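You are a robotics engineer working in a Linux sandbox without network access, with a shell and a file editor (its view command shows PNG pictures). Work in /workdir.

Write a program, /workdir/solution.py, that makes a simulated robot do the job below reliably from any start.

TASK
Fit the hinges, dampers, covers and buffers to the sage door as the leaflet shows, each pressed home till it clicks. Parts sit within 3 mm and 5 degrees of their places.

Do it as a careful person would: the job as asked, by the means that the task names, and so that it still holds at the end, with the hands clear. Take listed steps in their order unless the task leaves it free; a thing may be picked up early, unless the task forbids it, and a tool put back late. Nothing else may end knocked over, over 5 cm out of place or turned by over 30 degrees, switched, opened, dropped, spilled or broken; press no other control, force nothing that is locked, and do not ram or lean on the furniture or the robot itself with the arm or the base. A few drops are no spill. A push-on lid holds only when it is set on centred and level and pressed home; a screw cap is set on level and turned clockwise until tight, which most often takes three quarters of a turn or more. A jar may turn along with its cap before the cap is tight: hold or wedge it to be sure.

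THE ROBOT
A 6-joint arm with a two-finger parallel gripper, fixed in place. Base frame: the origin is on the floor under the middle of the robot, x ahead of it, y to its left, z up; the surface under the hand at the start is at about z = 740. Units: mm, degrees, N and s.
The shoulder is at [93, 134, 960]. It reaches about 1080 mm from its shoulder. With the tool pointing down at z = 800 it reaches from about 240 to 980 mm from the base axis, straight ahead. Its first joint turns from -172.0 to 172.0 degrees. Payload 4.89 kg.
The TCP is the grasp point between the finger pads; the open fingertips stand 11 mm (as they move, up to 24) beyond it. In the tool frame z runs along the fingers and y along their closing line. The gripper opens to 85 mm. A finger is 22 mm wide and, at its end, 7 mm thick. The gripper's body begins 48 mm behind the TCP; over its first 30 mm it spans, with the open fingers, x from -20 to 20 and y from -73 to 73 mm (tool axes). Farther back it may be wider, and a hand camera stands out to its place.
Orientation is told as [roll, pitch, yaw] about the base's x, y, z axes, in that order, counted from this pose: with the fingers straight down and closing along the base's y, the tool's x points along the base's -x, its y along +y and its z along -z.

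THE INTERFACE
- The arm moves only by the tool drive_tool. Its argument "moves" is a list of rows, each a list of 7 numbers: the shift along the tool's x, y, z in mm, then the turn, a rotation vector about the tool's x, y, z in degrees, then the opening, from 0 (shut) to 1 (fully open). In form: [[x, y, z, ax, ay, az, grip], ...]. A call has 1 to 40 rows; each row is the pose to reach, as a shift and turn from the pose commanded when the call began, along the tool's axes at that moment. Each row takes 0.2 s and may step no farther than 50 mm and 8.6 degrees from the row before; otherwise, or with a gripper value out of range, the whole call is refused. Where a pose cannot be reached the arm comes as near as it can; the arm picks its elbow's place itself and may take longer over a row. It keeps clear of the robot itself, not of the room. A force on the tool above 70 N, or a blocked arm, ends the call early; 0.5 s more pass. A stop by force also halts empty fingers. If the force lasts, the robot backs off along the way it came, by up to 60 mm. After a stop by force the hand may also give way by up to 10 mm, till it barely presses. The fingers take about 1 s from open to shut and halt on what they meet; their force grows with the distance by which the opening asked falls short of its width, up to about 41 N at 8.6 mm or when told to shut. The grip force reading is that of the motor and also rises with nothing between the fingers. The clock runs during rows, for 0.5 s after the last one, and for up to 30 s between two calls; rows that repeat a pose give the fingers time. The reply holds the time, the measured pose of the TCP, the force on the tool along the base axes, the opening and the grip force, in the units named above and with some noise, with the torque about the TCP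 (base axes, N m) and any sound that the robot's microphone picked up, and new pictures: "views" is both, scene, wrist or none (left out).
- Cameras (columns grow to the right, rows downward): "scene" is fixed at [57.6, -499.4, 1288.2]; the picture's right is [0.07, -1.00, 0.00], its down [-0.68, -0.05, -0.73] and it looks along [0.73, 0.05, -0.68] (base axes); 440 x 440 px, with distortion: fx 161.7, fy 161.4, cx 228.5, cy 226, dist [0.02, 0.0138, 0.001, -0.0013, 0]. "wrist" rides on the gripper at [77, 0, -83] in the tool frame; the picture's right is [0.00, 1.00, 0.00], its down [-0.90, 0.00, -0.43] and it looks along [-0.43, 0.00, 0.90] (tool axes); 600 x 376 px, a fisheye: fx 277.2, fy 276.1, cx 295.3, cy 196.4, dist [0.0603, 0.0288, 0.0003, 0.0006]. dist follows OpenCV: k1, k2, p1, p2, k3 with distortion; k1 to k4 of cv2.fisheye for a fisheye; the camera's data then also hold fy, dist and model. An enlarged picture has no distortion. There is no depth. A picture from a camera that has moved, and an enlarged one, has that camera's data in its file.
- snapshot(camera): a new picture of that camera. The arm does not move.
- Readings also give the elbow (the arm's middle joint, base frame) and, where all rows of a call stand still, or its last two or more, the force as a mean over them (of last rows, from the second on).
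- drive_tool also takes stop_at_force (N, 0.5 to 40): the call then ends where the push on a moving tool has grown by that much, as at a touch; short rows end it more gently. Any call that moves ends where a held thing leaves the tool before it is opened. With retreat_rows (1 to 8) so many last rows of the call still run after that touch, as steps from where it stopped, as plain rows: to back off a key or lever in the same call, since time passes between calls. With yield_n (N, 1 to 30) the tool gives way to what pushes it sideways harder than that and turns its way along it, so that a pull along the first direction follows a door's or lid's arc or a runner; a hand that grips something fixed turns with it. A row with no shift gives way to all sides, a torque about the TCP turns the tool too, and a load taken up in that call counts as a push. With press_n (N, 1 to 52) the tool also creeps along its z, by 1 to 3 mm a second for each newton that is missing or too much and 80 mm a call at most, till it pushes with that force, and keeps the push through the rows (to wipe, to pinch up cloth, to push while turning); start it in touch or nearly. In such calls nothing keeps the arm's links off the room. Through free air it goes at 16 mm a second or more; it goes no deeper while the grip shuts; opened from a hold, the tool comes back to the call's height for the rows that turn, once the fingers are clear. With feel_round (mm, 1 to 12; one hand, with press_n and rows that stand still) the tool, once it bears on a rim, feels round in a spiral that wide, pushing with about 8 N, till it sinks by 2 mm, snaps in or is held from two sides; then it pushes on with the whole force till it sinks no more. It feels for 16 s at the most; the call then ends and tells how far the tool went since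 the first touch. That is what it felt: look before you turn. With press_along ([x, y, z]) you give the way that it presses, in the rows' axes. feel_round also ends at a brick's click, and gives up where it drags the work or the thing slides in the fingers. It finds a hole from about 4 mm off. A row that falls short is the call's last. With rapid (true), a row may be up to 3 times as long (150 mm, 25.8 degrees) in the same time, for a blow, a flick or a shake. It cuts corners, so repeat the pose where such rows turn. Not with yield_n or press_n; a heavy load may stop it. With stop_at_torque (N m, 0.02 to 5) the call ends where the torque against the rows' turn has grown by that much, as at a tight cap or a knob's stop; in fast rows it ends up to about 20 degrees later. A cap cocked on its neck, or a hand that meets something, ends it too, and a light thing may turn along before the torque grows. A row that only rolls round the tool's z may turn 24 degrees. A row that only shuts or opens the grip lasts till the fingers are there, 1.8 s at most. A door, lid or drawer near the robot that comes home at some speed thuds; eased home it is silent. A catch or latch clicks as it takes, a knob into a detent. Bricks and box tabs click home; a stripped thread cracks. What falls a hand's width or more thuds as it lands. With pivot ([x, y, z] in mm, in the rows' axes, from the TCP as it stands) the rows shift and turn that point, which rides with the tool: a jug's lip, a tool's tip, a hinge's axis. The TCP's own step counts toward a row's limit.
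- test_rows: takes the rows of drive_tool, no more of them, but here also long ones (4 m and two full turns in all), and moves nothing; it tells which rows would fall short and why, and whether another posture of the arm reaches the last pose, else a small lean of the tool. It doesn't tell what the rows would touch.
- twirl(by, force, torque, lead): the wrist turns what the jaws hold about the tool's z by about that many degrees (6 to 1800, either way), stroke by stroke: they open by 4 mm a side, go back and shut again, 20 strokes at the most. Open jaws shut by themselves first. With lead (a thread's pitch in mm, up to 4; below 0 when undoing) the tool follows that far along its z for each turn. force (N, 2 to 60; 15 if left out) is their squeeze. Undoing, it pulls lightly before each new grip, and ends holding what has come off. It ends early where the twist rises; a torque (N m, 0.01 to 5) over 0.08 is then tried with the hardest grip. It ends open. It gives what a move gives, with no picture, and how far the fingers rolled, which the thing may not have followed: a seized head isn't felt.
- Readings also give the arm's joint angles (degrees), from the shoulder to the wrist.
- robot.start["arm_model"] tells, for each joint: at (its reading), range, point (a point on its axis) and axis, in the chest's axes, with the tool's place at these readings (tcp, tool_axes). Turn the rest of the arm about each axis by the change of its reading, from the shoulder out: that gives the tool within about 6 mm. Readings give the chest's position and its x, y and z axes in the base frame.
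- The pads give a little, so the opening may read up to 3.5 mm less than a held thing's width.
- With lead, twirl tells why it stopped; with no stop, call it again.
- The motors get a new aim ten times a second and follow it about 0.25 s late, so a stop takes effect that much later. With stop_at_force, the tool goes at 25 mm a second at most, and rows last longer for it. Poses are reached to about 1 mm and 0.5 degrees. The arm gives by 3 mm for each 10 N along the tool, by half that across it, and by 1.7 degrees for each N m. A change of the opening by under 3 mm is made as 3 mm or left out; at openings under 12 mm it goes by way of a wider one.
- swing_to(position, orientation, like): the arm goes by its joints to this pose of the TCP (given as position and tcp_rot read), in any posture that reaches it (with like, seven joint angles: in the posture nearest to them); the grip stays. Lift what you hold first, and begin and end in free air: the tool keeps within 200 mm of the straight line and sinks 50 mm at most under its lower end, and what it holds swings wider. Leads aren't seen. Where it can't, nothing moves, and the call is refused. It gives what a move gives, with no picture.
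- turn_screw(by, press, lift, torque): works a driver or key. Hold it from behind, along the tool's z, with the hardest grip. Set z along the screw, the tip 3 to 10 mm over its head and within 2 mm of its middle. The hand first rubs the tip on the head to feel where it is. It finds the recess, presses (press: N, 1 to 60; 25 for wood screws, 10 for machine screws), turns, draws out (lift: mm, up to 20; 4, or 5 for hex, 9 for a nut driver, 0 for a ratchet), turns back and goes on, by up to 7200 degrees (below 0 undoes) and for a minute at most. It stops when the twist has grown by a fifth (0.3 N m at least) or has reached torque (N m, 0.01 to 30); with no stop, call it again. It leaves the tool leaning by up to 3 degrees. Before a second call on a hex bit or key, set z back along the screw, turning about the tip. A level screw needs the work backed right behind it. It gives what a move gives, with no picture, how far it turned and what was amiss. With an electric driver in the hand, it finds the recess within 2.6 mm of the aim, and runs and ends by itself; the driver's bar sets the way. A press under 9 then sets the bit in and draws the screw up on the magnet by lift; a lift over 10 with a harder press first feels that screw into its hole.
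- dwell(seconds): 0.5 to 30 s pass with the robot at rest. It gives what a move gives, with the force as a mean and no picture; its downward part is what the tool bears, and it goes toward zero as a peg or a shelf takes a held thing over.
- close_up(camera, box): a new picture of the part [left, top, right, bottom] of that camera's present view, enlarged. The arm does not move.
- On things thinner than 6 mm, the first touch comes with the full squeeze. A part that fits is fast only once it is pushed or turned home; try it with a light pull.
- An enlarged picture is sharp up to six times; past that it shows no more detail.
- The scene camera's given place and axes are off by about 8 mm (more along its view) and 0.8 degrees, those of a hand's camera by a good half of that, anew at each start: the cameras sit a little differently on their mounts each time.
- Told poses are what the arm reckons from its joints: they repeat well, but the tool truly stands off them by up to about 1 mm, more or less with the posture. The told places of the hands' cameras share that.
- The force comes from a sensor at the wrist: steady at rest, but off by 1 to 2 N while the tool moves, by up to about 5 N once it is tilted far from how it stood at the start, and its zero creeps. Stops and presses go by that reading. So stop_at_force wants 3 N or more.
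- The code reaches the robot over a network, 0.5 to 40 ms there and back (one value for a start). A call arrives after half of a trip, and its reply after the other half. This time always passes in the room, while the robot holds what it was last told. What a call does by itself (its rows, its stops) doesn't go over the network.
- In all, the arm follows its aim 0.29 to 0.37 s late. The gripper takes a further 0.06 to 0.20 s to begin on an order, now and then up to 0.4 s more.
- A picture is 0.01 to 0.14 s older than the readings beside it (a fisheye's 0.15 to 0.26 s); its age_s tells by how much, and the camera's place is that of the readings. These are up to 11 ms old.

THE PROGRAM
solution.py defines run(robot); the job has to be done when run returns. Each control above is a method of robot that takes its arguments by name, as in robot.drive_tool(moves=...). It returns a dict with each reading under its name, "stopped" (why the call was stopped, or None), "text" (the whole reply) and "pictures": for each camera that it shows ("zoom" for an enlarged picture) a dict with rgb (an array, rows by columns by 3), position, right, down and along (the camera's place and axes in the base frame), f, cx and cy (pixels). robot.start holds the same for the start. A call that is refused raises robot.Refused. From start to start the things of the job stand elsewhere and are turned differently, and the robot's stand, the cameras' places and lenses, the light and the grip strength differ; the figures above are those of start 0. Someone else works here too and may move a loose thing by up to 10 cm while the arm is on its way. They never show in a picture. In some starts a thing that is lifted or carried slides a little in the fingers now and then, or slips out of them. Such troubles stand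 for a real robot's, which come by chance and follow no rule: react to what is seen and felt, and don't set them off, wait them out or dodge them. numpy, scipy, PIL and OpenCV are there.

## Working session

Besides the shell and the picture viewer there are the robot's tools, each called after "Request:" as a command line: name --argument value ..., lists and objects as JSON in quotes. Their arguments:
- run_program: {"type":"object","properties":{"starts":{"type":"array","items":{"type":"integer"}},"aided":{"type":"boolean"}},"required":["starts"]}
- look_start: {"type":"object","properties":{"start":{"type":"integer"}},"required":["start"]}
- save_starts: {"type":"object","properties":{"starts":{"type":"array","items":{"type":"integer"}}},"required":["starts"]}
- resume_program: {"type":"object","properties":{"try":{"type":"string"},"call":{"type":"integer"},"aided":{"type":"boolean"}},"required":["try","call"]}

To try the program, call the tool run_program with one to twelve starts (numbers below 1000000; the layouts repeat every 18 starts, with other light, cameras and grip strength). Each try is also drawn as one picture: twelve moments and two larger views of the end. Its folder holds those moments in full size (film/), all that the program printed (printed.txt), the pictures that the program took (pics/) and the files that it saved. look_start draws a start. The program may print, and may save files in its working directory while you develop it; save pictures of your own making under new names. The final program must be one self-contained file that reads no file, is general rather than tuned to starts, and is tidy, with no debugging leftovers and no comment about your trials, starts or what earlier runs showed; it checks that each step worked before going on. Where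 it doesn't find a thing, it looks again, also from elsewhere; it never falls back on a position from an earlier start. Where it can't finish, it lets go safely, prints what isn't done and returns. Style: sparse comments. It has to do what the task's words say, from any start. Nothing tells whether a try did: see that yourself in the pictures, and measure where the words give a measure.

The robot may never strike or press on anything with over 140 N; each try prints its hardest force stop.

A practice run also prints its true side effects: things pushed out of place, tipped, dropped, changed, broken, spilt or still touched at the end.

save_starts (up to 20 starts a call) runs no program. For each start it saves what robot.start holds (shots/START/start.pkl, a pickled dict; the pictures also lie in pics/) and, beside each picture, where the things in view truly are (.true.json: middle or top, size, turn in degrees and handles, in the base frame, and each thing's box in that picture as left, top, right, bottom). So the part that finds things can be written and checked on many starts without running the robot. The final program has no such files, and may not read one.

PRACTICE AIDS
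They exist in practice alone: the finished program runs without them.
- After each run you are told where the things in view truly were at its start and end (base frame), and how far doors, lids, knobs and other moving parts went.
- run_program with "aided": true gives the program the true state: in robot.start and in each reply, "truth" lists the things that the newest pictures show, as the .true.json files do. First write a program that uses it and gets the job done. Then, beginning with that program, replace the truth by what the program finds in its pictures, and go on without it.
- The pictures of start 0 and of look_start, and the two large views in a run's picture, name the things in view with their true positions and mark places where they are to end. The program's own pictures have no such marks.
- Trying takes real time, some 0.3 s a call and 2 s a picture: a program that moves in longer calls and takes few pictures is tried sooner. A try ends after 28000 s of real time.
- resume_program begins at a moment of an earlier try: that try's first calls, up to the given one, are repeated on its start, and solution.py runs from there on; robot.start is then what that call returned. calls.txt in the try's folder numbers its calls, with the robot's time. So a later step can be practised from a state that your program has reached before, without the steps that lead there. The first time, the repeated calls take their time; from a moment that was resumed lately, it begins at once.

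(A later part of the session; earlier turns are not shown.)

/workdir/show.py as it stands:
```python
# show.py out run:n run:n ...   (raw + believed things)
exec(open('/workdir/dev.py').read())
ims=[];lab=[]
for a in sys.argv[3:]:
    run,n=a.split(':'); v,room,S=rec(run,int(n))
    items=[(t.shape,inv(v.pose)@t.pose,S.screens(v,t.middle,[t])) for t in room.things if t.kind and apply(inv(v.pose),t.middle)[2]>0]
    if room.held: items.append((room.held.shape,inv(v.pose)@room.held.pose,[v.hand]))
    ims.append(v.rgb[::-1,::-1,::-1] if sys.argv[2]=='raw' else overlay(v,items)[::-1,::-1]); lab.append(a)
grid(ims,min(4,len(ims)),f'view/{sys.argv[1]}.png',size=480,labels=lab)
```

Request:
run_program --starts '[400,401,402,403,404,405,406,407,408,409,410,411]'

```text
start 400: the program ran to its end; ended at 481 s after 292 calls; force stops 0; side effects: none; picture: runs/037_start400/film.png
truly, at the start (base frame, mm): press-in hinge middle [822.0, 578.0, 756.0], turned -177.0 degrees; press-in hinge middle [516.0, 499.0, 753.0], turned 54.0 degrees; cup cover middle [681.0, -190.0, 744.0], turned -73.0 degrees; cup cover middle [612.0, -325.0, 744.0], turned 1.0 degrees; hinge damper middle [427.0, 4.0, 750.0], turned 111.0 degrees; hinge damper middle [841.0, -161.0, 750.0], turned 41.0 degrees; arm cover middle [506.0, 75.0, 745.0], turned 3.0 degrees; arm cover middle [754.0, -339.0, 745.0], turned 144.0 degrees; door buffer middle [761.0, 401.0, 746.0], turned 68.0 degrees; door buffer middle [493.0, 356.0, 746.0], turned -169.0 degrees; bored sage door middle [685.0, 150.0, 776.0], turned -90.0 degrees
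truly, at the end (base frame, mm): press-in hinge middle [801.0, 40.0, 793.0], turned -90.0 degrees; press-in hinge middle [801.0, 260.0, 793.0], turned -90.0 degrees; cup cover middle [760.0, 260.0, 790.0], turned -90.0 degrees; cup cover middle [760.0, 40.0, 790.0], turned -90.0 degrees; hinge damper middle [797.0, 260.0, 811.0], turned -90.0 degrees; hinge damper middle [797.0, 40.0, 811.0], turned -90.0 degrees; arm cover middle [833.0, 40.0, 806.0], turned 89.0 degrees; arm cover middle [833.0, 260.0, 806.0], turned -90.0 degrees; door buffer middle [600.0, 1.0, 787.0], turned -48.0 degrees; door buffer middle [601.0, 301.0, 787.0], turned 68.0 degrees; bored sage door middle [685.0, 150.0, 776.0], turned -90.0 degrees; hinge leaflet middle [985.0, 248.0, 873.0], turned -91.0 degrees
all parts are fitted

start 401: the program ran to its end; ended at 502 s after 300 calls; force stops 0; side effects: none; picture: runs/037_start401/film.png
truly, at the start (base frame, mm): press-in hinge middle [894.0, 456.0, 770.0], turned 124.0 degrees; press-in hinge middle [615.0, 419.0, 753.0], turned 6.0 degrees; cup cover middle [505.0, 6.0, 744.0], turned 132.0 degrees; cup cover middle [566.0, -94.0, 744.0], turned -127.0 degrees; hinge damper middle [813.0, -170.0, 750.0], turned 0.0 degrees; hinge damper middle [815.0, -240.0, 750.0], turned 141.0 degrees; arm cover middle [721.0, -133.0, 745.0], turned 75.0 degrees; arm cover middle [669.0, -236.0, 745.0], turned 53.0 degrees; door buffer middle [708.0, 461.0, 746.0], turned -109.0 degrees; door buffer middle [743.0, 607.0, 746.0], turned 155.0 degrees; bored sage door middle [785.0, 100.0, 776.0], turned -90.0 degrees
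truly, at the end (base frame, mm): press-in hinge middle [900.0, -10.0, 793.0], turned -90.0 degrees; press-in hinge middle [901.0, 210.0, 793.0], turned -90.0 degrees; cup cover middle [860.0, 210.0, 790.0], turned -90.0 degrees; cup cover middle [859.0, -10.0, 790.0], turned -90.0 degrees; hinge damper middle [897.0, 210.0, 811.0], turned -91.0 degrees; hinge damper middle [896.0, -10.0, 811.0], turned -91.0 degrees; arm cover middle [932.0, -10.0, 806.0], turned -91.0 degrees; arm cover middle [933.0, 210.0, 806.0], turned 89.0 degrees; door buffer middle [699.0, -49.0, 787.0], turned -61.0 degrees; door buffer middle [701.0, 251.0, 787.0], turned 91.0 degrees; bored sage door middle [785.0, 100.0, 776.0], turned -90.0 degrees; hinge leaflet middle [1085.0, 2.0, 873.0], turned -80.0 degrees
left hinge: stopped in row 9: the held thing left the tool; the commanded pose is now the measured one
all parts are fitted

start 402: the program ran to its end; ended at 513 s after 282 calls; force stops 0; side effects: none; picture: runs/037_start402/film.png
truly, at the start (base frame, mm): press-in hinge middle [818.0, 446.0, 765.0], turned 114.0 degrees; press-in hinge middle [785.0, 600.0, 753.0], turned -79.0 degrees; cup cover middle [646.0, -176.0, 744.0], turned 139.0 degrees; cup cover middle [779.0, -183.0, 744.0], turned -134.0 degrees; hinge damper middle [516.0, 33.0, 750.0], turned 126.0 degrees; hinge damper middle [736.0, -254.0, 750.0], turned 112.0 degrees; arm cover middle [554.0, -299.0, 745.0], turned 58.0 degrees; arm cover middle [796.0, -260.0, 745.0], turned -160.0 degrees; door buffer middle [623.0, 357.0, 746.0], turned 105.0 degrees; door buffer middle [524.0, 217.0, 746.0], turned 164.0 degrees; bored sage door middle [685.0, 100.0, 776.0],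 turned -90.0 degrees; hinge rest middle [731.0, 463.0, 756.0], turned -96.0 degrees
truly, at the end (base frame, mm): press-in hinge middle [800.0, -10.0, 793.0], turned -90.0 degrees; press-in hinge middle [801.0, 210.0, 793.0], turned -90.0 degrees; cup cover middle [760.0, 210.0, 790.0], turned -90.0 degrees; cup cover middle [759.0, -10.0, 790.0], turned -90.0 degrees; hinge damper middle [796.0, -10.0, 811.0], turned -91.0 degrees; hinge damper middle [797.0, 210.0, 811.0], turned -90.0 degrees; arm cover middle [832.0, -10.0, 806.0], turned 90.0 degrees; arm cover middle [833.0, 210.0, 806.0], turned 90.0 degrees; door buffer middle [599.0, -49.0, 787.0], turned -48.0 degrees; door buffer middle [601.0, 251.0, 787.0], turned 48.0 degrees; bored sage door middle [685.0, 100.0, 776.0], turned -90.0 degrees
all parts are fitted

start 403: the program ran to its end; ended at 795 s after 415 calls; force stops 0; side effects: none; picture: runs/037_start403/film.png
truly, at the start (base frame, mm): press-in hinge middle [714.0, 373.0, 759.0], turned 115.0 degrees; press-in hinge middle [802.0, 455.0, 765.0], turned 36.0 degrees; cup cover middle [659.0, -365.0, 744.0], turned -140.0 degrees; cup cover middle [372.0, -150.0, 744.0], turned -27.0 degrees; hinge damper middle [803.0, -172.0, 750.0], turned -1.0 degrees; hinge damper middle [513.0, -193.0, 750.0], turned -172.0 degrees; arm cover middle [731.0, -135.0, 745.0], turned -62.0 degrees; arm cover middle [587.0, -139.0, 745.0], turned 18.0 degrees; door buffer middle [505.0, 472.0, 746.0], turned 109.0 degrees; door buffer middle [523.0, 252.0, 746.0], turned 132.0 degrees; bored sage door middle [685.0, 100.0, 776.0], turned -90.0 degrees
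truly, at the end (base frame, mm): press-in hinge middle [801.0, -9.0, 793.0], turned -90.0 degrees; press-in hinge middle [800.0, 211.0, 793.0], turned -90.0 degrees; cup cover middle [760.0, -9.0, 790.0], turned -90.0 degrees; cup cover middle [759.0, 211.0, 790.0], turned -90.0 degrees; hinge damper middle [797.0, 211.0, 811.0], turned -90.0 degrees; hinge damper middle [797.0, -9.0, 811.0], turned -90.0 degrees; arm cover middle [833.0, -9.0, 806.0], turned 90.0 degrees; arm cover middle [833.0, 211.0, 806.0], turned -90.0 degrees; door buffer middle [600.0, -50.0, 787.0], turned -46.0 degrees; door buffer middle [599.0, 250.0, 787.0], turned 60.0 degrees; bored sage door middle [685.0, 101.0, 776.0], turned -90.0 degrees; hinge leaflet middle [962.0, 91.0, 873.0], turned -93.0 degrees
right cup cover: the cup cover didn't find its seat
right cup cover: stopped in row 7: the held thing left the tool; the commanded pose is now the measured one
right cup cover: the cup cover isn't where it was
all parts are fitted

start 404: the program ran to its end; ended at 603 s after 311 calls; force stops 0; side effects: none; picture: runs/037_start404/film.png
truly, at the start (base frame, mm): press-in hinge middle [351.0, 780.0, 765.0], turned -135.0 degrees; press-in hinge middle [196.0, 948.0, 753.0], turned -48.0 degrees; cup cover middle [508.0, 351.0, 744.0], turned -168.0 degrees; cup cover middle [925.0, 543.0, 744.0], turned -155.0 degrees; hinge damper middle [621.0, 222.0, 750.0], turned -117.0 degrees; hinge damper middle [716.0, 410.0, 750.0], turned 69.0 degrees; arm cover middle [677.0, 269.0, 745.0], turned 115.0 degrees; arm cover middle [788.0, 230.0, 745.0], turned -92.0 degrees; door buffer middle [345.0, 561.0, 748.0], turned -135.0 degrees; door buffer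 middle [188.0, 590.0, 746.0], turned 80.0 degrees; bored sage door middle [520.0, 590.0, 776.0], turned -45.0 degrees; hinge rest middle [287.0, 838.0, 756.0], turned -46.0 degrees
truly, at the end (base frame, mm): press-in hinge middle [525.0, 750.0, 793.0], turned -45.0 degrees; press-in hinge middle [680.0, 594.0, 793.0], turned -45.0 degrees; cup cover middle [496.0, 721.0, 790.0], turned -45.0 degrees; cup cover middle [651.0, 565.0, 790.0], turned -45.0 degrees; hinge damper middle [678.0, 591.0, 811.0], turned -45.0 degrees; hinge damper middle [522.0, 747.0, 811.0], turned -45.0 degrees; arm cover middle [548.0, 773.0, 806.0], turned -45.0 degrees; arm cover middle [703.0, 617.0, 806.0], turned 135.0 degrees; door buffer middle [566.0, 424.0, 787.0], turned 40.0 degrees; door buffer middle [354.0, 636.0, 787.0], turned 135.0 degrees; bored sage door middle [521.0, 590.0, 776.0], turned -45.0 degrees
all parts are fitted

start 405: the program ran to its end; ended at 509 s after 300 calls; force stops 0; side effects: none; picture: runs/037_start405/film.png
truly, at the start (base frame, mm): press-in hinge middle [716.0, 533.0, 756.0], turned -107.0 degrees; press-in hinge middle [856.0, 442.0, 770.0], turned -86.0 degrees; cup cover middle [475.0, -30.0, 744.0], turned 126.0 degrees; cup cover middle [879.0, -162.0, 744.0], turned -143.0 degrees; hinge damper middle [609.0, -389.0, 750.0], turned -17.0 degrees; hinge damper middle [970.0, -236.0, 750.0], turned -60.0 degrees; arm cover middle [663.0, -135.0, 745.0], turned -114.0 degrees; arm cover middle [696.0, -254.0, 745.0], turned 4.0 degrees; door buffer middle [522.0, 269.0, 746.0], turned -20.0 degrees; door buffer middle [757.0, 353.0, 746.0], turned -60.0 degrees; bored sage door middle [735.0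, 100.0, 776.0], turned -90.0 degrees
truly, at the end (base frame, mm): press-in hinge middle [851.0, 210.0, 793.0], turned -90.0 degrees; press-in hinge middle [851.0, -11.0, 793.0], turned -90.0 degrees; cup cover middle [810.0, -10.0, 790.0], turned -90.0 degrees; cup cover middle [810.0, 210.0, 790.0], turned -90.0 degrees; hinge damper middle [847.0, 210.0, 811.0], turned -90.0 degrees; hinge damper middle [847.0, -10.0, 811.0], turned -90.0 degrees; arm cover middle [883.0, -11.0, 806.0], turned 89.0 degrees; arm cover middle [883.0, 210.0, 806.0], turned -90.0 degrees; door buffer middle [650.0, 250.0, 787.0], turned 68.0 degrees; door buffer middle [650.0, -50.0, 787.0], turned -40.0 degrees; bored sage door middle [735.0, 100.0, 776.0], turned -90.0 degrees; hinge leaflet middle [1042.0, 73.0, 873.0], turned -89.0 degrees
all parts are fitted

start 406: the program ran to its end; ended at 527 s after 313 calls; force stops 0; side effects: none; picture: runs/037_start406/film.png
truly, at the start (base frame, mm): press-in hinge middle [684.0, 344.0, 756.0], turned -149.0 degrees; press-in hinge middle [553.0, 265.0, 753.0], turned -32.0 degrees; cup cover middle [838.0, -403.0, 744.0], turned 55.0 degrees; cup cover middle [548.0, -374.0, 744.0], turned -15.0 degrees; hinge damper middle [467.0, -282.0, 750.0], turned 96.0 degrees; hinge damper middle [671.0, -385.0, 750.0], turned -75.0 degrees; arm cover middle [506.0, -175.0, 745.0], turned 74.0 degrees; arm cover middle [702.0, -332.0, 745.0], turned -21.0 degrees; door buffer middle [430.0, 96.0, 746.0], turned 158.0 degrees; hinge rest middle [680.0, 245.0, 756.0], turned -90.0 degrees
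truly, at the end (base frame, mm): press-in hinge middle [801.0, 10.0, 793.0], turned -90.0 degrees; press-in hinge middle [801.0, -210.0, 793.0], turned -90.0 degrees; cup cover middle [760.0, -210.0, 790.0], turned -89.0 degrees; cup cover middle [760.0, 10.0, 790.0], turned -90.0 degrees; hinge damper middle [797.0, -210.0, 811.0], turned -90.0 degrees; hinge damper middle [797.0, 10.0, 811.0], turned -90.0 degrees; arm cover middle [833.0, 11.0, 806.0], turned 90.0 degrees; arm cover middle [833.0, -209.0, 806.0], turned 90.0 degrees; door buffer middle [599.0, 49.0, 787.0], turned 56.0 degrees; door buffer middle [601.0, -251.0, 787.0], turned -24.0 degrees; bored sage door middle [685.0, -100.0, 776.0], turned -90.0 degrees
left cup cover: the cup cover isn't where it was
left buffer: the buffer didn't find its seat
all parts are fitted

start 407: the program ran to its end; ended at 642 s after 345 calls; force stops 0; side effects: none; picture: runs/037_start407/film.png
truly, at the start (base frame, mm): press-in hinge middle [221.0, 756.0, 754.0], turned -140.0 degrees; press-in hinge middle [410.0, 871.0, 753.0], turned -46.0 degrees; cup cover middle [537.0, 240.0, 744.0], turned 28.0 degrees; cup cover middle [731.0, 241.0, 744.0], turned -8.0 degrees; hinge damper middle [692.0, 308.0, 750.0], turned 59.0 degrees; hinge damper middle [827.0, 452.0, 750.0], turned 146.0 degrees; arm cover middle [893.0, 244.0, 745.0], turned -138.0 degrees; arm cover middle [871.0, 407.0, 745.0], turned 8.0 degrees; door buffer middle [113.0, 846.0, 746.0], turned -105.0 degrees; door buffer middle [76.0, 872.0, 746.0], turned -174.0 degrees; bored sage door middle [484.0, 555.0, 776.0], turned -45.0 degrees
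truly, at the end (base frame, mm): press-in hinge middle [489.0, 715.0, 793.0], turned -45.0 degrees; press-in hinge middle [644.0, 559.0, 793.0], turned -45.0 degrees; cup cover middle [615.0, 530.0, 790.0], turned -45.0 degrees; cup cover middle [460.0, 686.0, 790.0], turned -45.0 degrees; hinge damper middle [486.0, 713.0, 811.0], turned -45.0 degrees; hinge damper middle [641.0, 556.0, 811.0], turned -45.0 degrees; arm cover middle [666.0, 582.0, 806.0], turned -46.0 degrees; arm cover middle [511.0, 738.0, 806.0], turned -45.0 degrees; door buffer middle [318.0, 602.0, 787.0], turned 132.0 degrees; door buffer middle [529.0, 389.0, 787.0], turned 1.0 degrees; bored sage door middle [484.0, 555.0, 776.0], turned -45.0 degrees
right hinge: the hinge isn't where it was
right hinge: the hinge isn't where it was
right hinge: the hinge isn't where it was
all parts are fitted

start 408: the program ran to its end; ended at 686 s after 403 calls; force stops 0; side effects: none; picture: runs/037_start408/film.png
truly, at the start (base frame, mm): press-in hinge middle [633.0, 425.0, 753.0], turned 6.0 degrees; press-in hinge middle [891.0, 332.0, 770.0], turned -73.0 degrees; cup cover middle [997.0, -321.0, 744.0], turned -53.0 degrees; cup cover middle [688.0, -196.0, 744.0], turned 73.0 degrees; hinge damper middle [901.0, -271.0, 750.0], turned 149.0 degrees; hinge damper middle [792.0, -218.0, 750.0], turned 78.0 degrees; arm cover middle [639.0, -349.0, 745.0], turned 138.0 degrees; door buffer middle [694.0, 324.0, 746.0], turned -92.0 degrees; door buffer middle [706.0, 553.0, 746.0], turned -1.0 degrees; bored sage door middle [785.0, 50.0, 776.0], turned -90.0 degrees
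truly, at the end (base frame, mm): press-in hinge middle [902.0, -59.0, 793.0], turned -90.0 degrees; press-in hinge middle [902.0, 161.0, 793.0], turned -90.0 degrees; cup cover middle [861.0, -60.0, 790.0], turned -90.0 degrees; cup cover middle [861.0, 160.0, 790.0], turned -90.0 degrees; hinge damper middle [898.0, 161.0, 811.0], turned -90.0 degrees; hinge damper middle [898.0, -59.0, 811.0], turned -90.0 degrees; arm cover middle [934.0, -59.0, 806.0], turned 90.0 degrees; arm cover middle [934.0, 161.0, 806.0], turned -90.0 degrees; door buffer middle [701.0, -100.0, 787.0], turned -67.0 degrees; door buffer middle [701.0, 200.0, 787.0], turned 75.0 degrees; bored sage door middle [786.0, 50.0, 776.0], turned -90.0 degrees
left cup cover: the cup cover didn't click
back to front
left arm cover: the arm cover isn't where it was
all parts are fitted

start 409: the program ran to its end; ended at 642 s after 363 calls; force stops 0; side effects: none; picture: runs/037_start409/film.png
truly, at the start (base frame, mm): press-in hinge middle [518.0, 374.0, 753.0], turned 167.0 degrees; press-in hinge middle [530.0, 516.0, 753.0], turned 36.0 degrees; cup cover middle [752.0, -354.0, 744.0], turned -105.0 degrees; cup cover middle [850.0, -191.0, 744.0], turned 66.0 degrees; hinge damper middle [812.0, -280.0, 750.0], turned 154.0 degrees; hinge damper middle [424.0, -47.0, 750.0], turned -21.0 degrees; arm cover middle [541.0, -248.0, 745.0], turned -24.0 degrees; arm cover middle [523.0, -74.0, 745.0], turned 165.0 degrees; door buffer middle [807.0, 438.0, 746.0], turned 125.0 degrees; door buffer middle [785.0, 482.0, 746.0], turned -87.0 degrees
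truly, at the end (base frame, mm): press-in hinge middle [801.0, 41.0, 793.0], turned -90.0 degrees; press-in hinge middle [801.0, 261.0, 793.0], turned -90.0 degrees; cup cover middle [760.0, 41.0, 790.0], turned -90.0 degrees; cup cover middle [760.0, 261.0, 790.0], turned -90.0 degrees; hinge damper middle [797.0, 41.0, 811.0], turned -90.0 degrees; hinge damper middle [797.0, 261.0, 811.0], turned -91.0 degrees; arm cover middle [833.0, 41.0, 806.0], turned 90.0 degrees; arm cover middle [833.0, 261.0, 806.0], turned 89.0 degrees; door buffer middle [600.0, 301.0, 787.0], turned 78.0 degrees; door buffer middle [600.0, 1.0, 787.0], turned -50.0 degrees; bored sage door middle [685.0, 151.0, 776.0], turned -90.0 degrees
left cup cover: stopped in row 12: the held thing left the tool; the commanded pose is now the measured one
right cup cover: the cup cover has shifted in the fingers
all parts are fitted

start 410: the program ran to its end; ended at 610 s after 335 calls; force stops 0; side effects: none; picture: runs/037_start410/film.png
truly, at the start (base frame, mm): press-in hinge middle [786.0, 567.0, 764.0], turned 94.0 degrees; press-in hinge middle [846.0, 386.0, 770.0], turned 77.0 degrees; cup cover middle [712.0, -215.0, 744.0], turned 18.0 degrees; cup cover middle [574.0, -161.0, 744.0], turned -17.0 degrees; hinge damper middle [590.0, -313.0, 750.0], turned 84.0 degrees; hinge damper middle [915.0, -154.0, 750.0], turned 58.0 degrees; arm cover middle [938.0, -206.0, 745.0], turned -177.0 degrees; arm cover middle [507.0, 83.0, 745.0], turned 64.0 degrees; door buffer middle [519.0, 479.0, 746.0], turned -19.0 degrees; door buffer middle [553.0, 218.0, 746.0], turned 97.0 degrees; bored sage door middle [735.0, 100.0, 776.0], turned -90.0 degrees
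truly, at the end (base frame, mm): press-in hinge middle [852.0, 210.0, 793.0], turned -90.0 degrees; press-in hinge middle [852.0, -10.0, 793.0], turned -90.0 degrees; cup cover middle [811.0, -10.0, 790.0], turned -90.0 degrees; cup cover middle [811.0, 210.0, 790.0], turned -90.0 degrees; hinge damper middle [848.0, 210.0, 811.0], turned -90.0 degrees; hinge damper middle [848.0, -10.0, 811.0], turned -90.0 degrees; arm cover middle [884.0, -10.0, 806.0], turned -91.0 degrees; arm cover middle [884.0, 210.0, 806.0], turned -90.0 degrees; door buffer middle [651.0, -50.0, 787.0], turned -56.0 degrees; door buffer middle [651.0, 250.0, 787.0], turned 78.0 degrees; bored sage door middle [736.0, 100.0, 776.0], turned -90.0 degrees
right hinge: stopped in row 6: the held thing left the tool; the commanded pose is now the measured one
left damper: stopped in row 22: the held thing left the tool; the commanded pose is now the measured one
right buffer: stopped in row 7: the held thing left the tool; the commanded pose is now the measured one
all parts are fitted

start 411: the program ran to its end; ended at 564 s after 317 calls; force stops 0; side effects: none; picture: runs/037_start411/film.png
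truly, at the start (base frame, mm): press-in hinge middle [677.0, 275.0, 762.0], turned 127.0 degrees; press-in hinge middle [567.0, 304.0, 753.0], turned -176.0 degrees; cup cover middle [807.0, -341.0, 744.0], turned -6.0 degrees; cup cover middle [478.0, -206.0, 744.0], turned 94.0 degrees; hinge damper middle [750.0, -271.0, 750.0], turned 174.0 degrees; hinge damper middle [843.0, -437.0, 750.0], turned 133.0 degrees; arm cover middle [625.0, -230.0, 745.0], turned 170.0 degrees; arm cover middle [775.0, -481.0, 745.0], turned -7.0 degrees; door buffer middle [541.0, -67.0, 746.0], turned -26.0 degrees; bored sage door middle [735.0, 0.0, 776.0], turned -90.0 degrees
truly, at the end (base frame, mm): press-in hinge middle [850.0, -110.0, 793.0], turned -90.0 degrees; press-in hinge middle [851.0, 110.0, 793.0], turned -90.0 degrees; cup cover middle [810.0, 110.0, 790.0], turned -90.0 degrees; cup cover middle [812.0, -110.0, 790.0], turned 90.0 degrees; hinge damper middle [846.0, -110.0, 811.0], turned -90.0 degrees; hinge damper middle [847.0, 110.0, 811.0], turned -90.0 degrees; arm cover middle [882.0, -110.0, 806.0], turned -90.0 degrees; arm cover middle [883.0, 110.0, 806.0], turned 90.0 degrees; door buffer middle [649.0, -150.0, 787.0], turned -42.0 degrees; door buffer middle [650.0, 150.0, 787.0], turned 64.0 degrees; bored sage door middle [735.0, 0.0, 776.0], turned -90.0 degrees; hinge leaflet middle [1045.0, 93.0, 873.0], turned -72.0 degrees
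all parts are fitted
```

```bash
cd /workdir; awk '/===== left cup/,/===== left damper/' runs/037_start411/log.txt | cut -c1-200; echo; awk '/===== left cup/,/===== right cup/' runs/037_start408/log.txt | cut -c1-200
```

```text
[ 228.9 c119 v39] ===== left cup cover
[ 228.9 c119 v39] pick fit cup cover [341.7  72.1 -42. ] cost 27 w 67.6 open 84 lean 0/0 [ 0.    0.   14.63]
[ 232.1 c121 v40]   fit CUP_COVER [ 0.3  -0.1   0.    0.    0.   -0.07] 1.0
[ 232.1 c121 v40]   fit CUP_COVER [-0.3   0.05 -0.02 -0.   -0.   -0.04] 0.98
[ 237.9 c124 v40]   touch 0.05 lat [0.36 0.48] True
[ 237.9 c124 v40]   fit CUP_COVER [-0.    0.08  0.03  0.    0.    0.  ] 1.0
[ 242.9 c127 v40]   picked True width 68.0 35.3 [ 0.74  0.   -0.37  0.   -0.11  0.  ]
[ 249.1 c130 v41]   in hand [-0.32 -0.08  0.02  0.12  0.35 -0.32] 1.0 free [-0.33 -0.08  0.03  0.12  0.44 -0.32] 1.0
[ 249.1 c130 v41]   took [-0.32 -0.08  0.02  0.12  0.35 -0.32]
[ 249.1 c130 v41]   fit HINGE [ 0.04  0.4  -0.    0.   -0.    0.08] 0.89
[ 249.1 c130 v41]   fit HINGE [ 0.03 -0.09 -0.    0.   -0.    0.08] 0.88
[ 254.1 c133 v41]   touch 1.56 lat [0.22 0.24] True
[ 255.7 c134 v41]   push 16 [0.12 0.94 0.86] F [-2.96 -0.76 12.85] w 68.0
[ 257.4 c135 v41]    heard  snap
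[ 257.4 c135 v41]   push 23 [-0.08  0.54  0.06] F [-6.71 -1.05 20.99] w 68.0
[ 259.0 c136 v41]   push 2 [-0.08  0.64  0.06] F [-1.98 -1.23  5.95] w 68.0
[ 261.7 c138 v41] ===== right cup cover
[ 261.7 c138 v41] pick fit cup cover [ 206.5 -257.2  -42. ] cost 27 w 67.6 open 84 lean 0/0 [ 0.    0.   14.63]
[ 264.7 c140 v42]   fit CUP_COVER [-0.05 -0.57 -0.06 -0.   -0.    0.15] 0.99
[ 264.7 c140 v42]   fit CUP_COVER [ 0.06  0.57 -0.06  0.01  0.    0.09] 1.0
[ 270.4 c143 v42]   touch -0.29 lat [0.19 0.  ] True
[ 270.4 c143 v42]   fit CUP_COVER [-0.01  0.32 -0.02 -0.   -0.    0.  ] 1.0
[ 274.9 c146 v42]   picked True width 68.0 35.3 [-0.52  0.    0.27  0.   -0.07  0.  ]
[ 279.5 c149 v43]   in hand [ 0.01  0.   -0.07  0.04 -1.06 -0.39] 0.69 free [ 0.88  0.   -0.75  0.05 -2.16  0.15] 0.86
[ 279.5 c149 v43]   took [ 0.88  0.   -0.75  0.05 -2.16  0.15]
[ 279.5 c149 v43]   fit HINGE [-0.3   0.41  0.    0.   -0.    0.13] 0.82
[ 279.5 c149 v43]   fit HINGE [ 0.2  -0.07 -0.    0.   -0.    0.13] 0.84
[ 285.7 c153 v43]   touch 3.13 lat [0.05 0.11] True
[ 287.6 c154 v43]   push 6 [0.05 0.01 2.93] F [ 2.4 -1.   5.6] w 68.0
[ 289.4 c155 v43]   push 6 [0.05 1.71 2.93] F [-2.1 -2.   5.1] w 68.0
[ 290.7 c156 v43]   push 6 [0.15 1.21 2.83] F [ 2.31 -1.13  4.3 ] w 68.0
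[ 292.4 c157 v43]   push 16 [0.35 1.71 1.83] F [ 0.31 -0.31 13.07] w 68.0
[ 294.0 c158 v43]    heard  snap
[ 294.0 c158 v43]   push 23 [0.35 1.71 0.73] F [-3.35  0.   21.67] w 68.0
[ 295.6 c159 v43]   push 2 [0.35 1.71 0.83] F [ 1.16 -1.18  5.58] w 68.0
[ 298.1 c161 v43] ===== left damper

[ 182.5 c117 v38] ===== left cup cover
[ 182.5 c117 v38] pick turn cup cover [246.1 -97.4 -42. ] cost 49 w 22.6 open 43 lean 0/0 [ 0.   0.  21.6]
[ 186.4 c119 v39]   fit CUP_COVER [ 0.42 -0.66  0.01  0.    0.   -0.05] 0.89
[ 186.4 c119 v39]   fit CUP_COVER [-0.4   0.66  0.01  0.   -0.   -0.05] 1.0
[ 186.4 c119 v39]   picked False width 42.4 0.0 False
[ 186.4 c119 v39] pick turn cup cover [245.9 -96.6 -42. ] cost 49 w 22.6 open 43 lean 0/0 [ 0.   0.  21.6]
[ 192.1 c122 v40]   fit CUP_COVER [ 1.24 -0.59 -0.    0.    0.   -0.01] 0.92
[ 197.3 c125 v40]   touch 0.24 lat [0.57 0.39] True
[ 197.3 c125 v40]   fit CUP_COVER [ 0.01  0.   -0.    0.    0.    0.  ] 0.92
[ 201.4 c128 v40]   picked True width 22.8 33.7 [-0.14  0.    0.18  0.    0.1   0.  ]
[ 201.4 c128 v40] set down [ 0.   0.  19.1]
[ 212.4 c133 v40]   touch 0.13 lat [0.13 0.73] True
[ 215.1 c135 v40] pick fit cup cover [ 0.  0. -2.] cost 50 w 67.6 open 84 lean 10/10 [ 0.    2.71 15.9 ]
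[ 217.4 c137 v41]   fit CUP_COVER [-0.68 -0.75  0.03  0.    0.    0.1 ] 0.66
[ 222.9 c140 v41]   touch -0.09 lat [ 0.14 -0.61] True
[ 222.9 c140 v41]   fit CUP_COVER [-0.    0.12  0.03 -0.    0.    0.  ] 0.66
[ 227.4 c143 v41]   picked True width 68.0 33.3 [-0.77  0.    0.24  0.   -0.2   0.  ]
[ 235.8 c147 v42]   in hand [-0.18  0.03 -0.01 -0.03 -0.05  0.1 ] 0.52 free [-4.42 -0.    3.28 -0.03  6.79  0.16] 0.94
[ 235.8 c147 v42]   took [-4.42 -0.    3.28 -0.03  6.79  0.16]
[ 235.8 c147 v42]   fit HINGE [ 0.03  0.08  0.    0.   -0.    0.07] 0.9
[ 235.8 c147 v42]   fit HINGE [ 0.03  0.08  0.    0.   -0.    0.07] 0.9
[ 240.9 c150 v42]   touch -1.44 lat [-0.15  0.13] False
[ 242.5 c151 v42]   push 16 [-0.15  0.03 -1.64] F [-4.67 -0.96 13.88] w 68.0
[ 244.2 c152 v42]   push 23 [-0.15  0.13 -1.74] F [-6.98 -1.18 21.35] w 68.0
[ 245.8 c153 v42]   push 29 [-0.15  0.23 -1.84] F [-9.05 -1.29 28.06] w 68.0
[ 247.4 c154 v42]   push 2 [-0.15  0.43 -1.64] F [-1.59 -0.54  6.83] w 68.0
[ 250.1 c157 v43]   fit CUP_COVER [-0.54  0.18  0.34  0.14  0.05 -0.01] 0.6
[ 257.1 c162 v43]   touch 3.6 lat [-0.04 -0.09] True
[ 258.7 c163 v43]   push 27 [-0.04  0.81  3.1 ] F [-3.18 -0.17 20.35] w 0.0
[ 260.3 c164 v43]   push 35 [-0.04  1.01  2.9 ] F [-6.57 -0.49 33.24] w 0.0
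[ 261.9 c165 v43]   push 45 [-0.04  0.91  2.8 ] F [-9.61 -0.65 43.7 ] w 0.0
[ 263.6 c166 v43]   push 2 [-0.04  0.41  3.5 ] F [-1.3  -0.09 12.37] w 0.0
[ 264.8 c167 v43] !!! left cup cover: the cup cover didn't click
[ 266.0 c168 v43] inspect [-110.6   74.4    8. ]
[ 269.7 c172 v45]   identify [-115.8   36.8    2. ] 576 61 -0.82 -> None 17.1s
[ 269.7 c172 v45]   identify [-253.7  -18.8  -38. ] 51 7 0.13 -> None 0.8s
[ 291.0 c174 v46]   identify [-115.9   30.8    2. ] 512 76 -0.76 -> None 16.0s
[ 310.9 c178 v48]   identify perch [-110.    75.5    8. ] 0 24 -0.5 -> (1.05, 'cup cover', array([-110.8,   71.6,    5.9]), array([-0., -0., -1.])) 1.0s
[ 310.9 c178 v48]   identify perch [-110.1  109.5   21. ] 0 24 -0.5 -> None 3.5s
[ 310.9 c178 v48]   identify perch [-110.1  132.5   21. ] 0 24 -0.5 -> None 2.8s
[ 310.9 c178 v48]   identify perch [-110.2  155.5   21. ] 0 24 -0.5 -> None 3.8s
[ 310.9 c178 v48] pick fit cup cover [-110.8   71.6    5.9] cost 27 w 67.6 open 84 lean 0/0 [ 0.    0.   14.63]
[ 323.8 c180 v49]   fit CUP_COVER [-0.02 -0.16 -0.04  4.41 -0.82 -0.42] 0.88
[ 323.8 c180 v49]   fit CUP_COVER [ -0.03   1.32   0.99 -18.25   0.71  -0.3 ] 0.8
[ 329.5 c183 v49]   touch -0.22 lat [-0.27 -0.21] True
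[ 329.5 c183 v49]   fit CUP_COVER [ 0.05  0.2   0.02  0.   -0.   -0.01] 0.87
[ 334.0 c186 v49]   picked True width 68.0 33.2 [-0.13  0.   -0.25  0.    0.08  0.  ]
[ 337.1 c189 v50]   in hand [ 0.07 -0.   -0.04 -0.15 -0.59  0.23] 0.85 free [-1.99 -0.    0.94 -0.19  5.98  0.37] 1.0
[ 337.1 c189 v50]   took [ 0.07 -0.   -0.04 -0.15 -0.59  0.23]
[ 337.1 c189 v50] !!! back to front
[ 337.1 c189 v50] set down [-110.9   70.5   19.3]
[ 343.2 c193 v50]   touch 0.0 lat [-0.  -0.3] True
[ 346.1 c195 v50] pick turn cup cover [-110.8   71.7    5.5] cost 42 w 67.6 open 84 lean 4/0 [ 0.    0.   14.63]
[ 347.7 c197 v51]   fit CUP_COVER [ 0.26  0.95  0.09 -0.   -0.02  0.24] 0.6
[ 353.6 c200 v51]   touch -0.49 lat [-0.06 -0.36] True
[ 353.6 c200 v51]   fit CUP_COVER [-0.15 -0.34 -0.02  0.    0.   -0.02] 0.52
[ 358.0 c203 v51]   picked True width 68.0 33.7 [ 0.07  0.   -0.31  0.    0.08 -0.  ]
[ 358.0 c203 v51] set down [-0.   0.  12.1]
[ 364.6 c207 v51]   touch 0.0 lat [0.13 0.43] True
[ 367.0 c209 v51] pick fit cup cover [ 0.  0. -2.] cost 75 w 67.6 open 84 lean 10/10 [ 0.    2.71 15.9 ]
[ 371.3 c212 v52]   fit CUP_COVER [-0.62 -0.53  0.   -0.   -0.   -0.26] 0.99
[ 378.9 c217 v52]   picked True width 68.0 33.5 [ 0.13  0.    0.27  0.   -0.1   0.  ]
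[ 387.2 c221 v53]   in hand [-0.13  0.32  0.11 -0.03  0.   -0.12] 1.0 free [-0.15  0.31  0.14 -0.03 -0.05 -0.12] 1.0
[ 387.2 c221 v53]   took [-0.13  0.32  0.11 -0.03  0.   -0.12]
[ 387.2 c221 v53]   fit HINGE [-0.18  0.46  0.    0.   -0.   -0.06] 0.88
[ 387.2 c221 v53]   fit HINGE [-0.18 -0.03  0.    0.   -0.   -0.06] 0.88
[ 392.2 c224 v53]   touch 1.76 lat [-0.03 -0.03] True
[ 393.8 c225 v53]   push 16 [-0.23  0.27  1.36] F [-2.45 -0.89 13.33] w 68.0
[ 395.4 c226 v53]    heard  snap
[ 395.4 c226 v53]   push 23 [0.07 0.17 0.56] F [-4.26 -1.31 20.7 ] w 68.0
[ 397.1 c227 v53]   push 2 [0.07 0.27 0.66] F [-1.01 -1.01  5.34] w 68.0
[ 399.5 c229 v53] ===== right cup cover
```

```bash
cd /workdir; export OMP_NUM_THREADS=1; python show.py o raw 037_start411:40 037_start411:41 037_start411:42 037_start411:43 037_start408:39 037_start408:41 037_start408:42 037_start408:53; ls runs | tr '\n' ' '
```

```text
002_start1 003_start4 004_start4 005_start4 007_start4 008_start0 008_start1 008_start11 009_start4 010_start4 011_start4 012_start4 013_start4 014_start4 015_start4 016_start0 016_start1 016_start2 016_start3 016_start4 016_start5 016_start6 016_start7 016_start8 017_start10 017_start11 017_start12 017_start13 017_start14 017_start15 017_start16 017_start17 017_start7 017_start9 018_start7 019_start4 020_start4 021_start4 022_start13 022_start4 022_start7 023_start7 024_start0 024_start1 024_start10 024_start11 024_start12 024_start2 024_start3 024_start4 024_start5 024_start6 024_start8 024_start9 025_start2 026_start1 026_start12 026_start14 026_start15 026_start16 026_start17 026_start5 026_start8 027_start100 027_start101 027_start102 027_start103 027_start104 027_start105 027_start106 027_start107 027_start108 027_start109 027_start110 027_start111 029_start110 029_start120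 029_start121 029_start122 030_start123 030_start124 030_start125 030_start126 030_start127 030_start128 031_start129 031_start130 031_start131 031_start132 031_start134 031_start145 032_start145 032_start152 032_start163 032_start181 032_start199 033_start216 033_start217 033_start218 033_start219 033_start220 033_start221 033_start222 033_start223 033_start224 033_start225 033_start226 033_start227 034_start228 034_start229 034_start230 034_start231 034_start232 034_start233 034_start235 034_start242 034_start246 034_start248 034_start251 034_start253 035_start300 035_start301 035_start302 035_start303 036_start301 036_start303 036_start304 036_start305 037_start400 037_start401 037_start402 037_start403 037_start404 037_start405 037_start406 037_start407 037_start408 037_start409 037_start410 037_start411 
```

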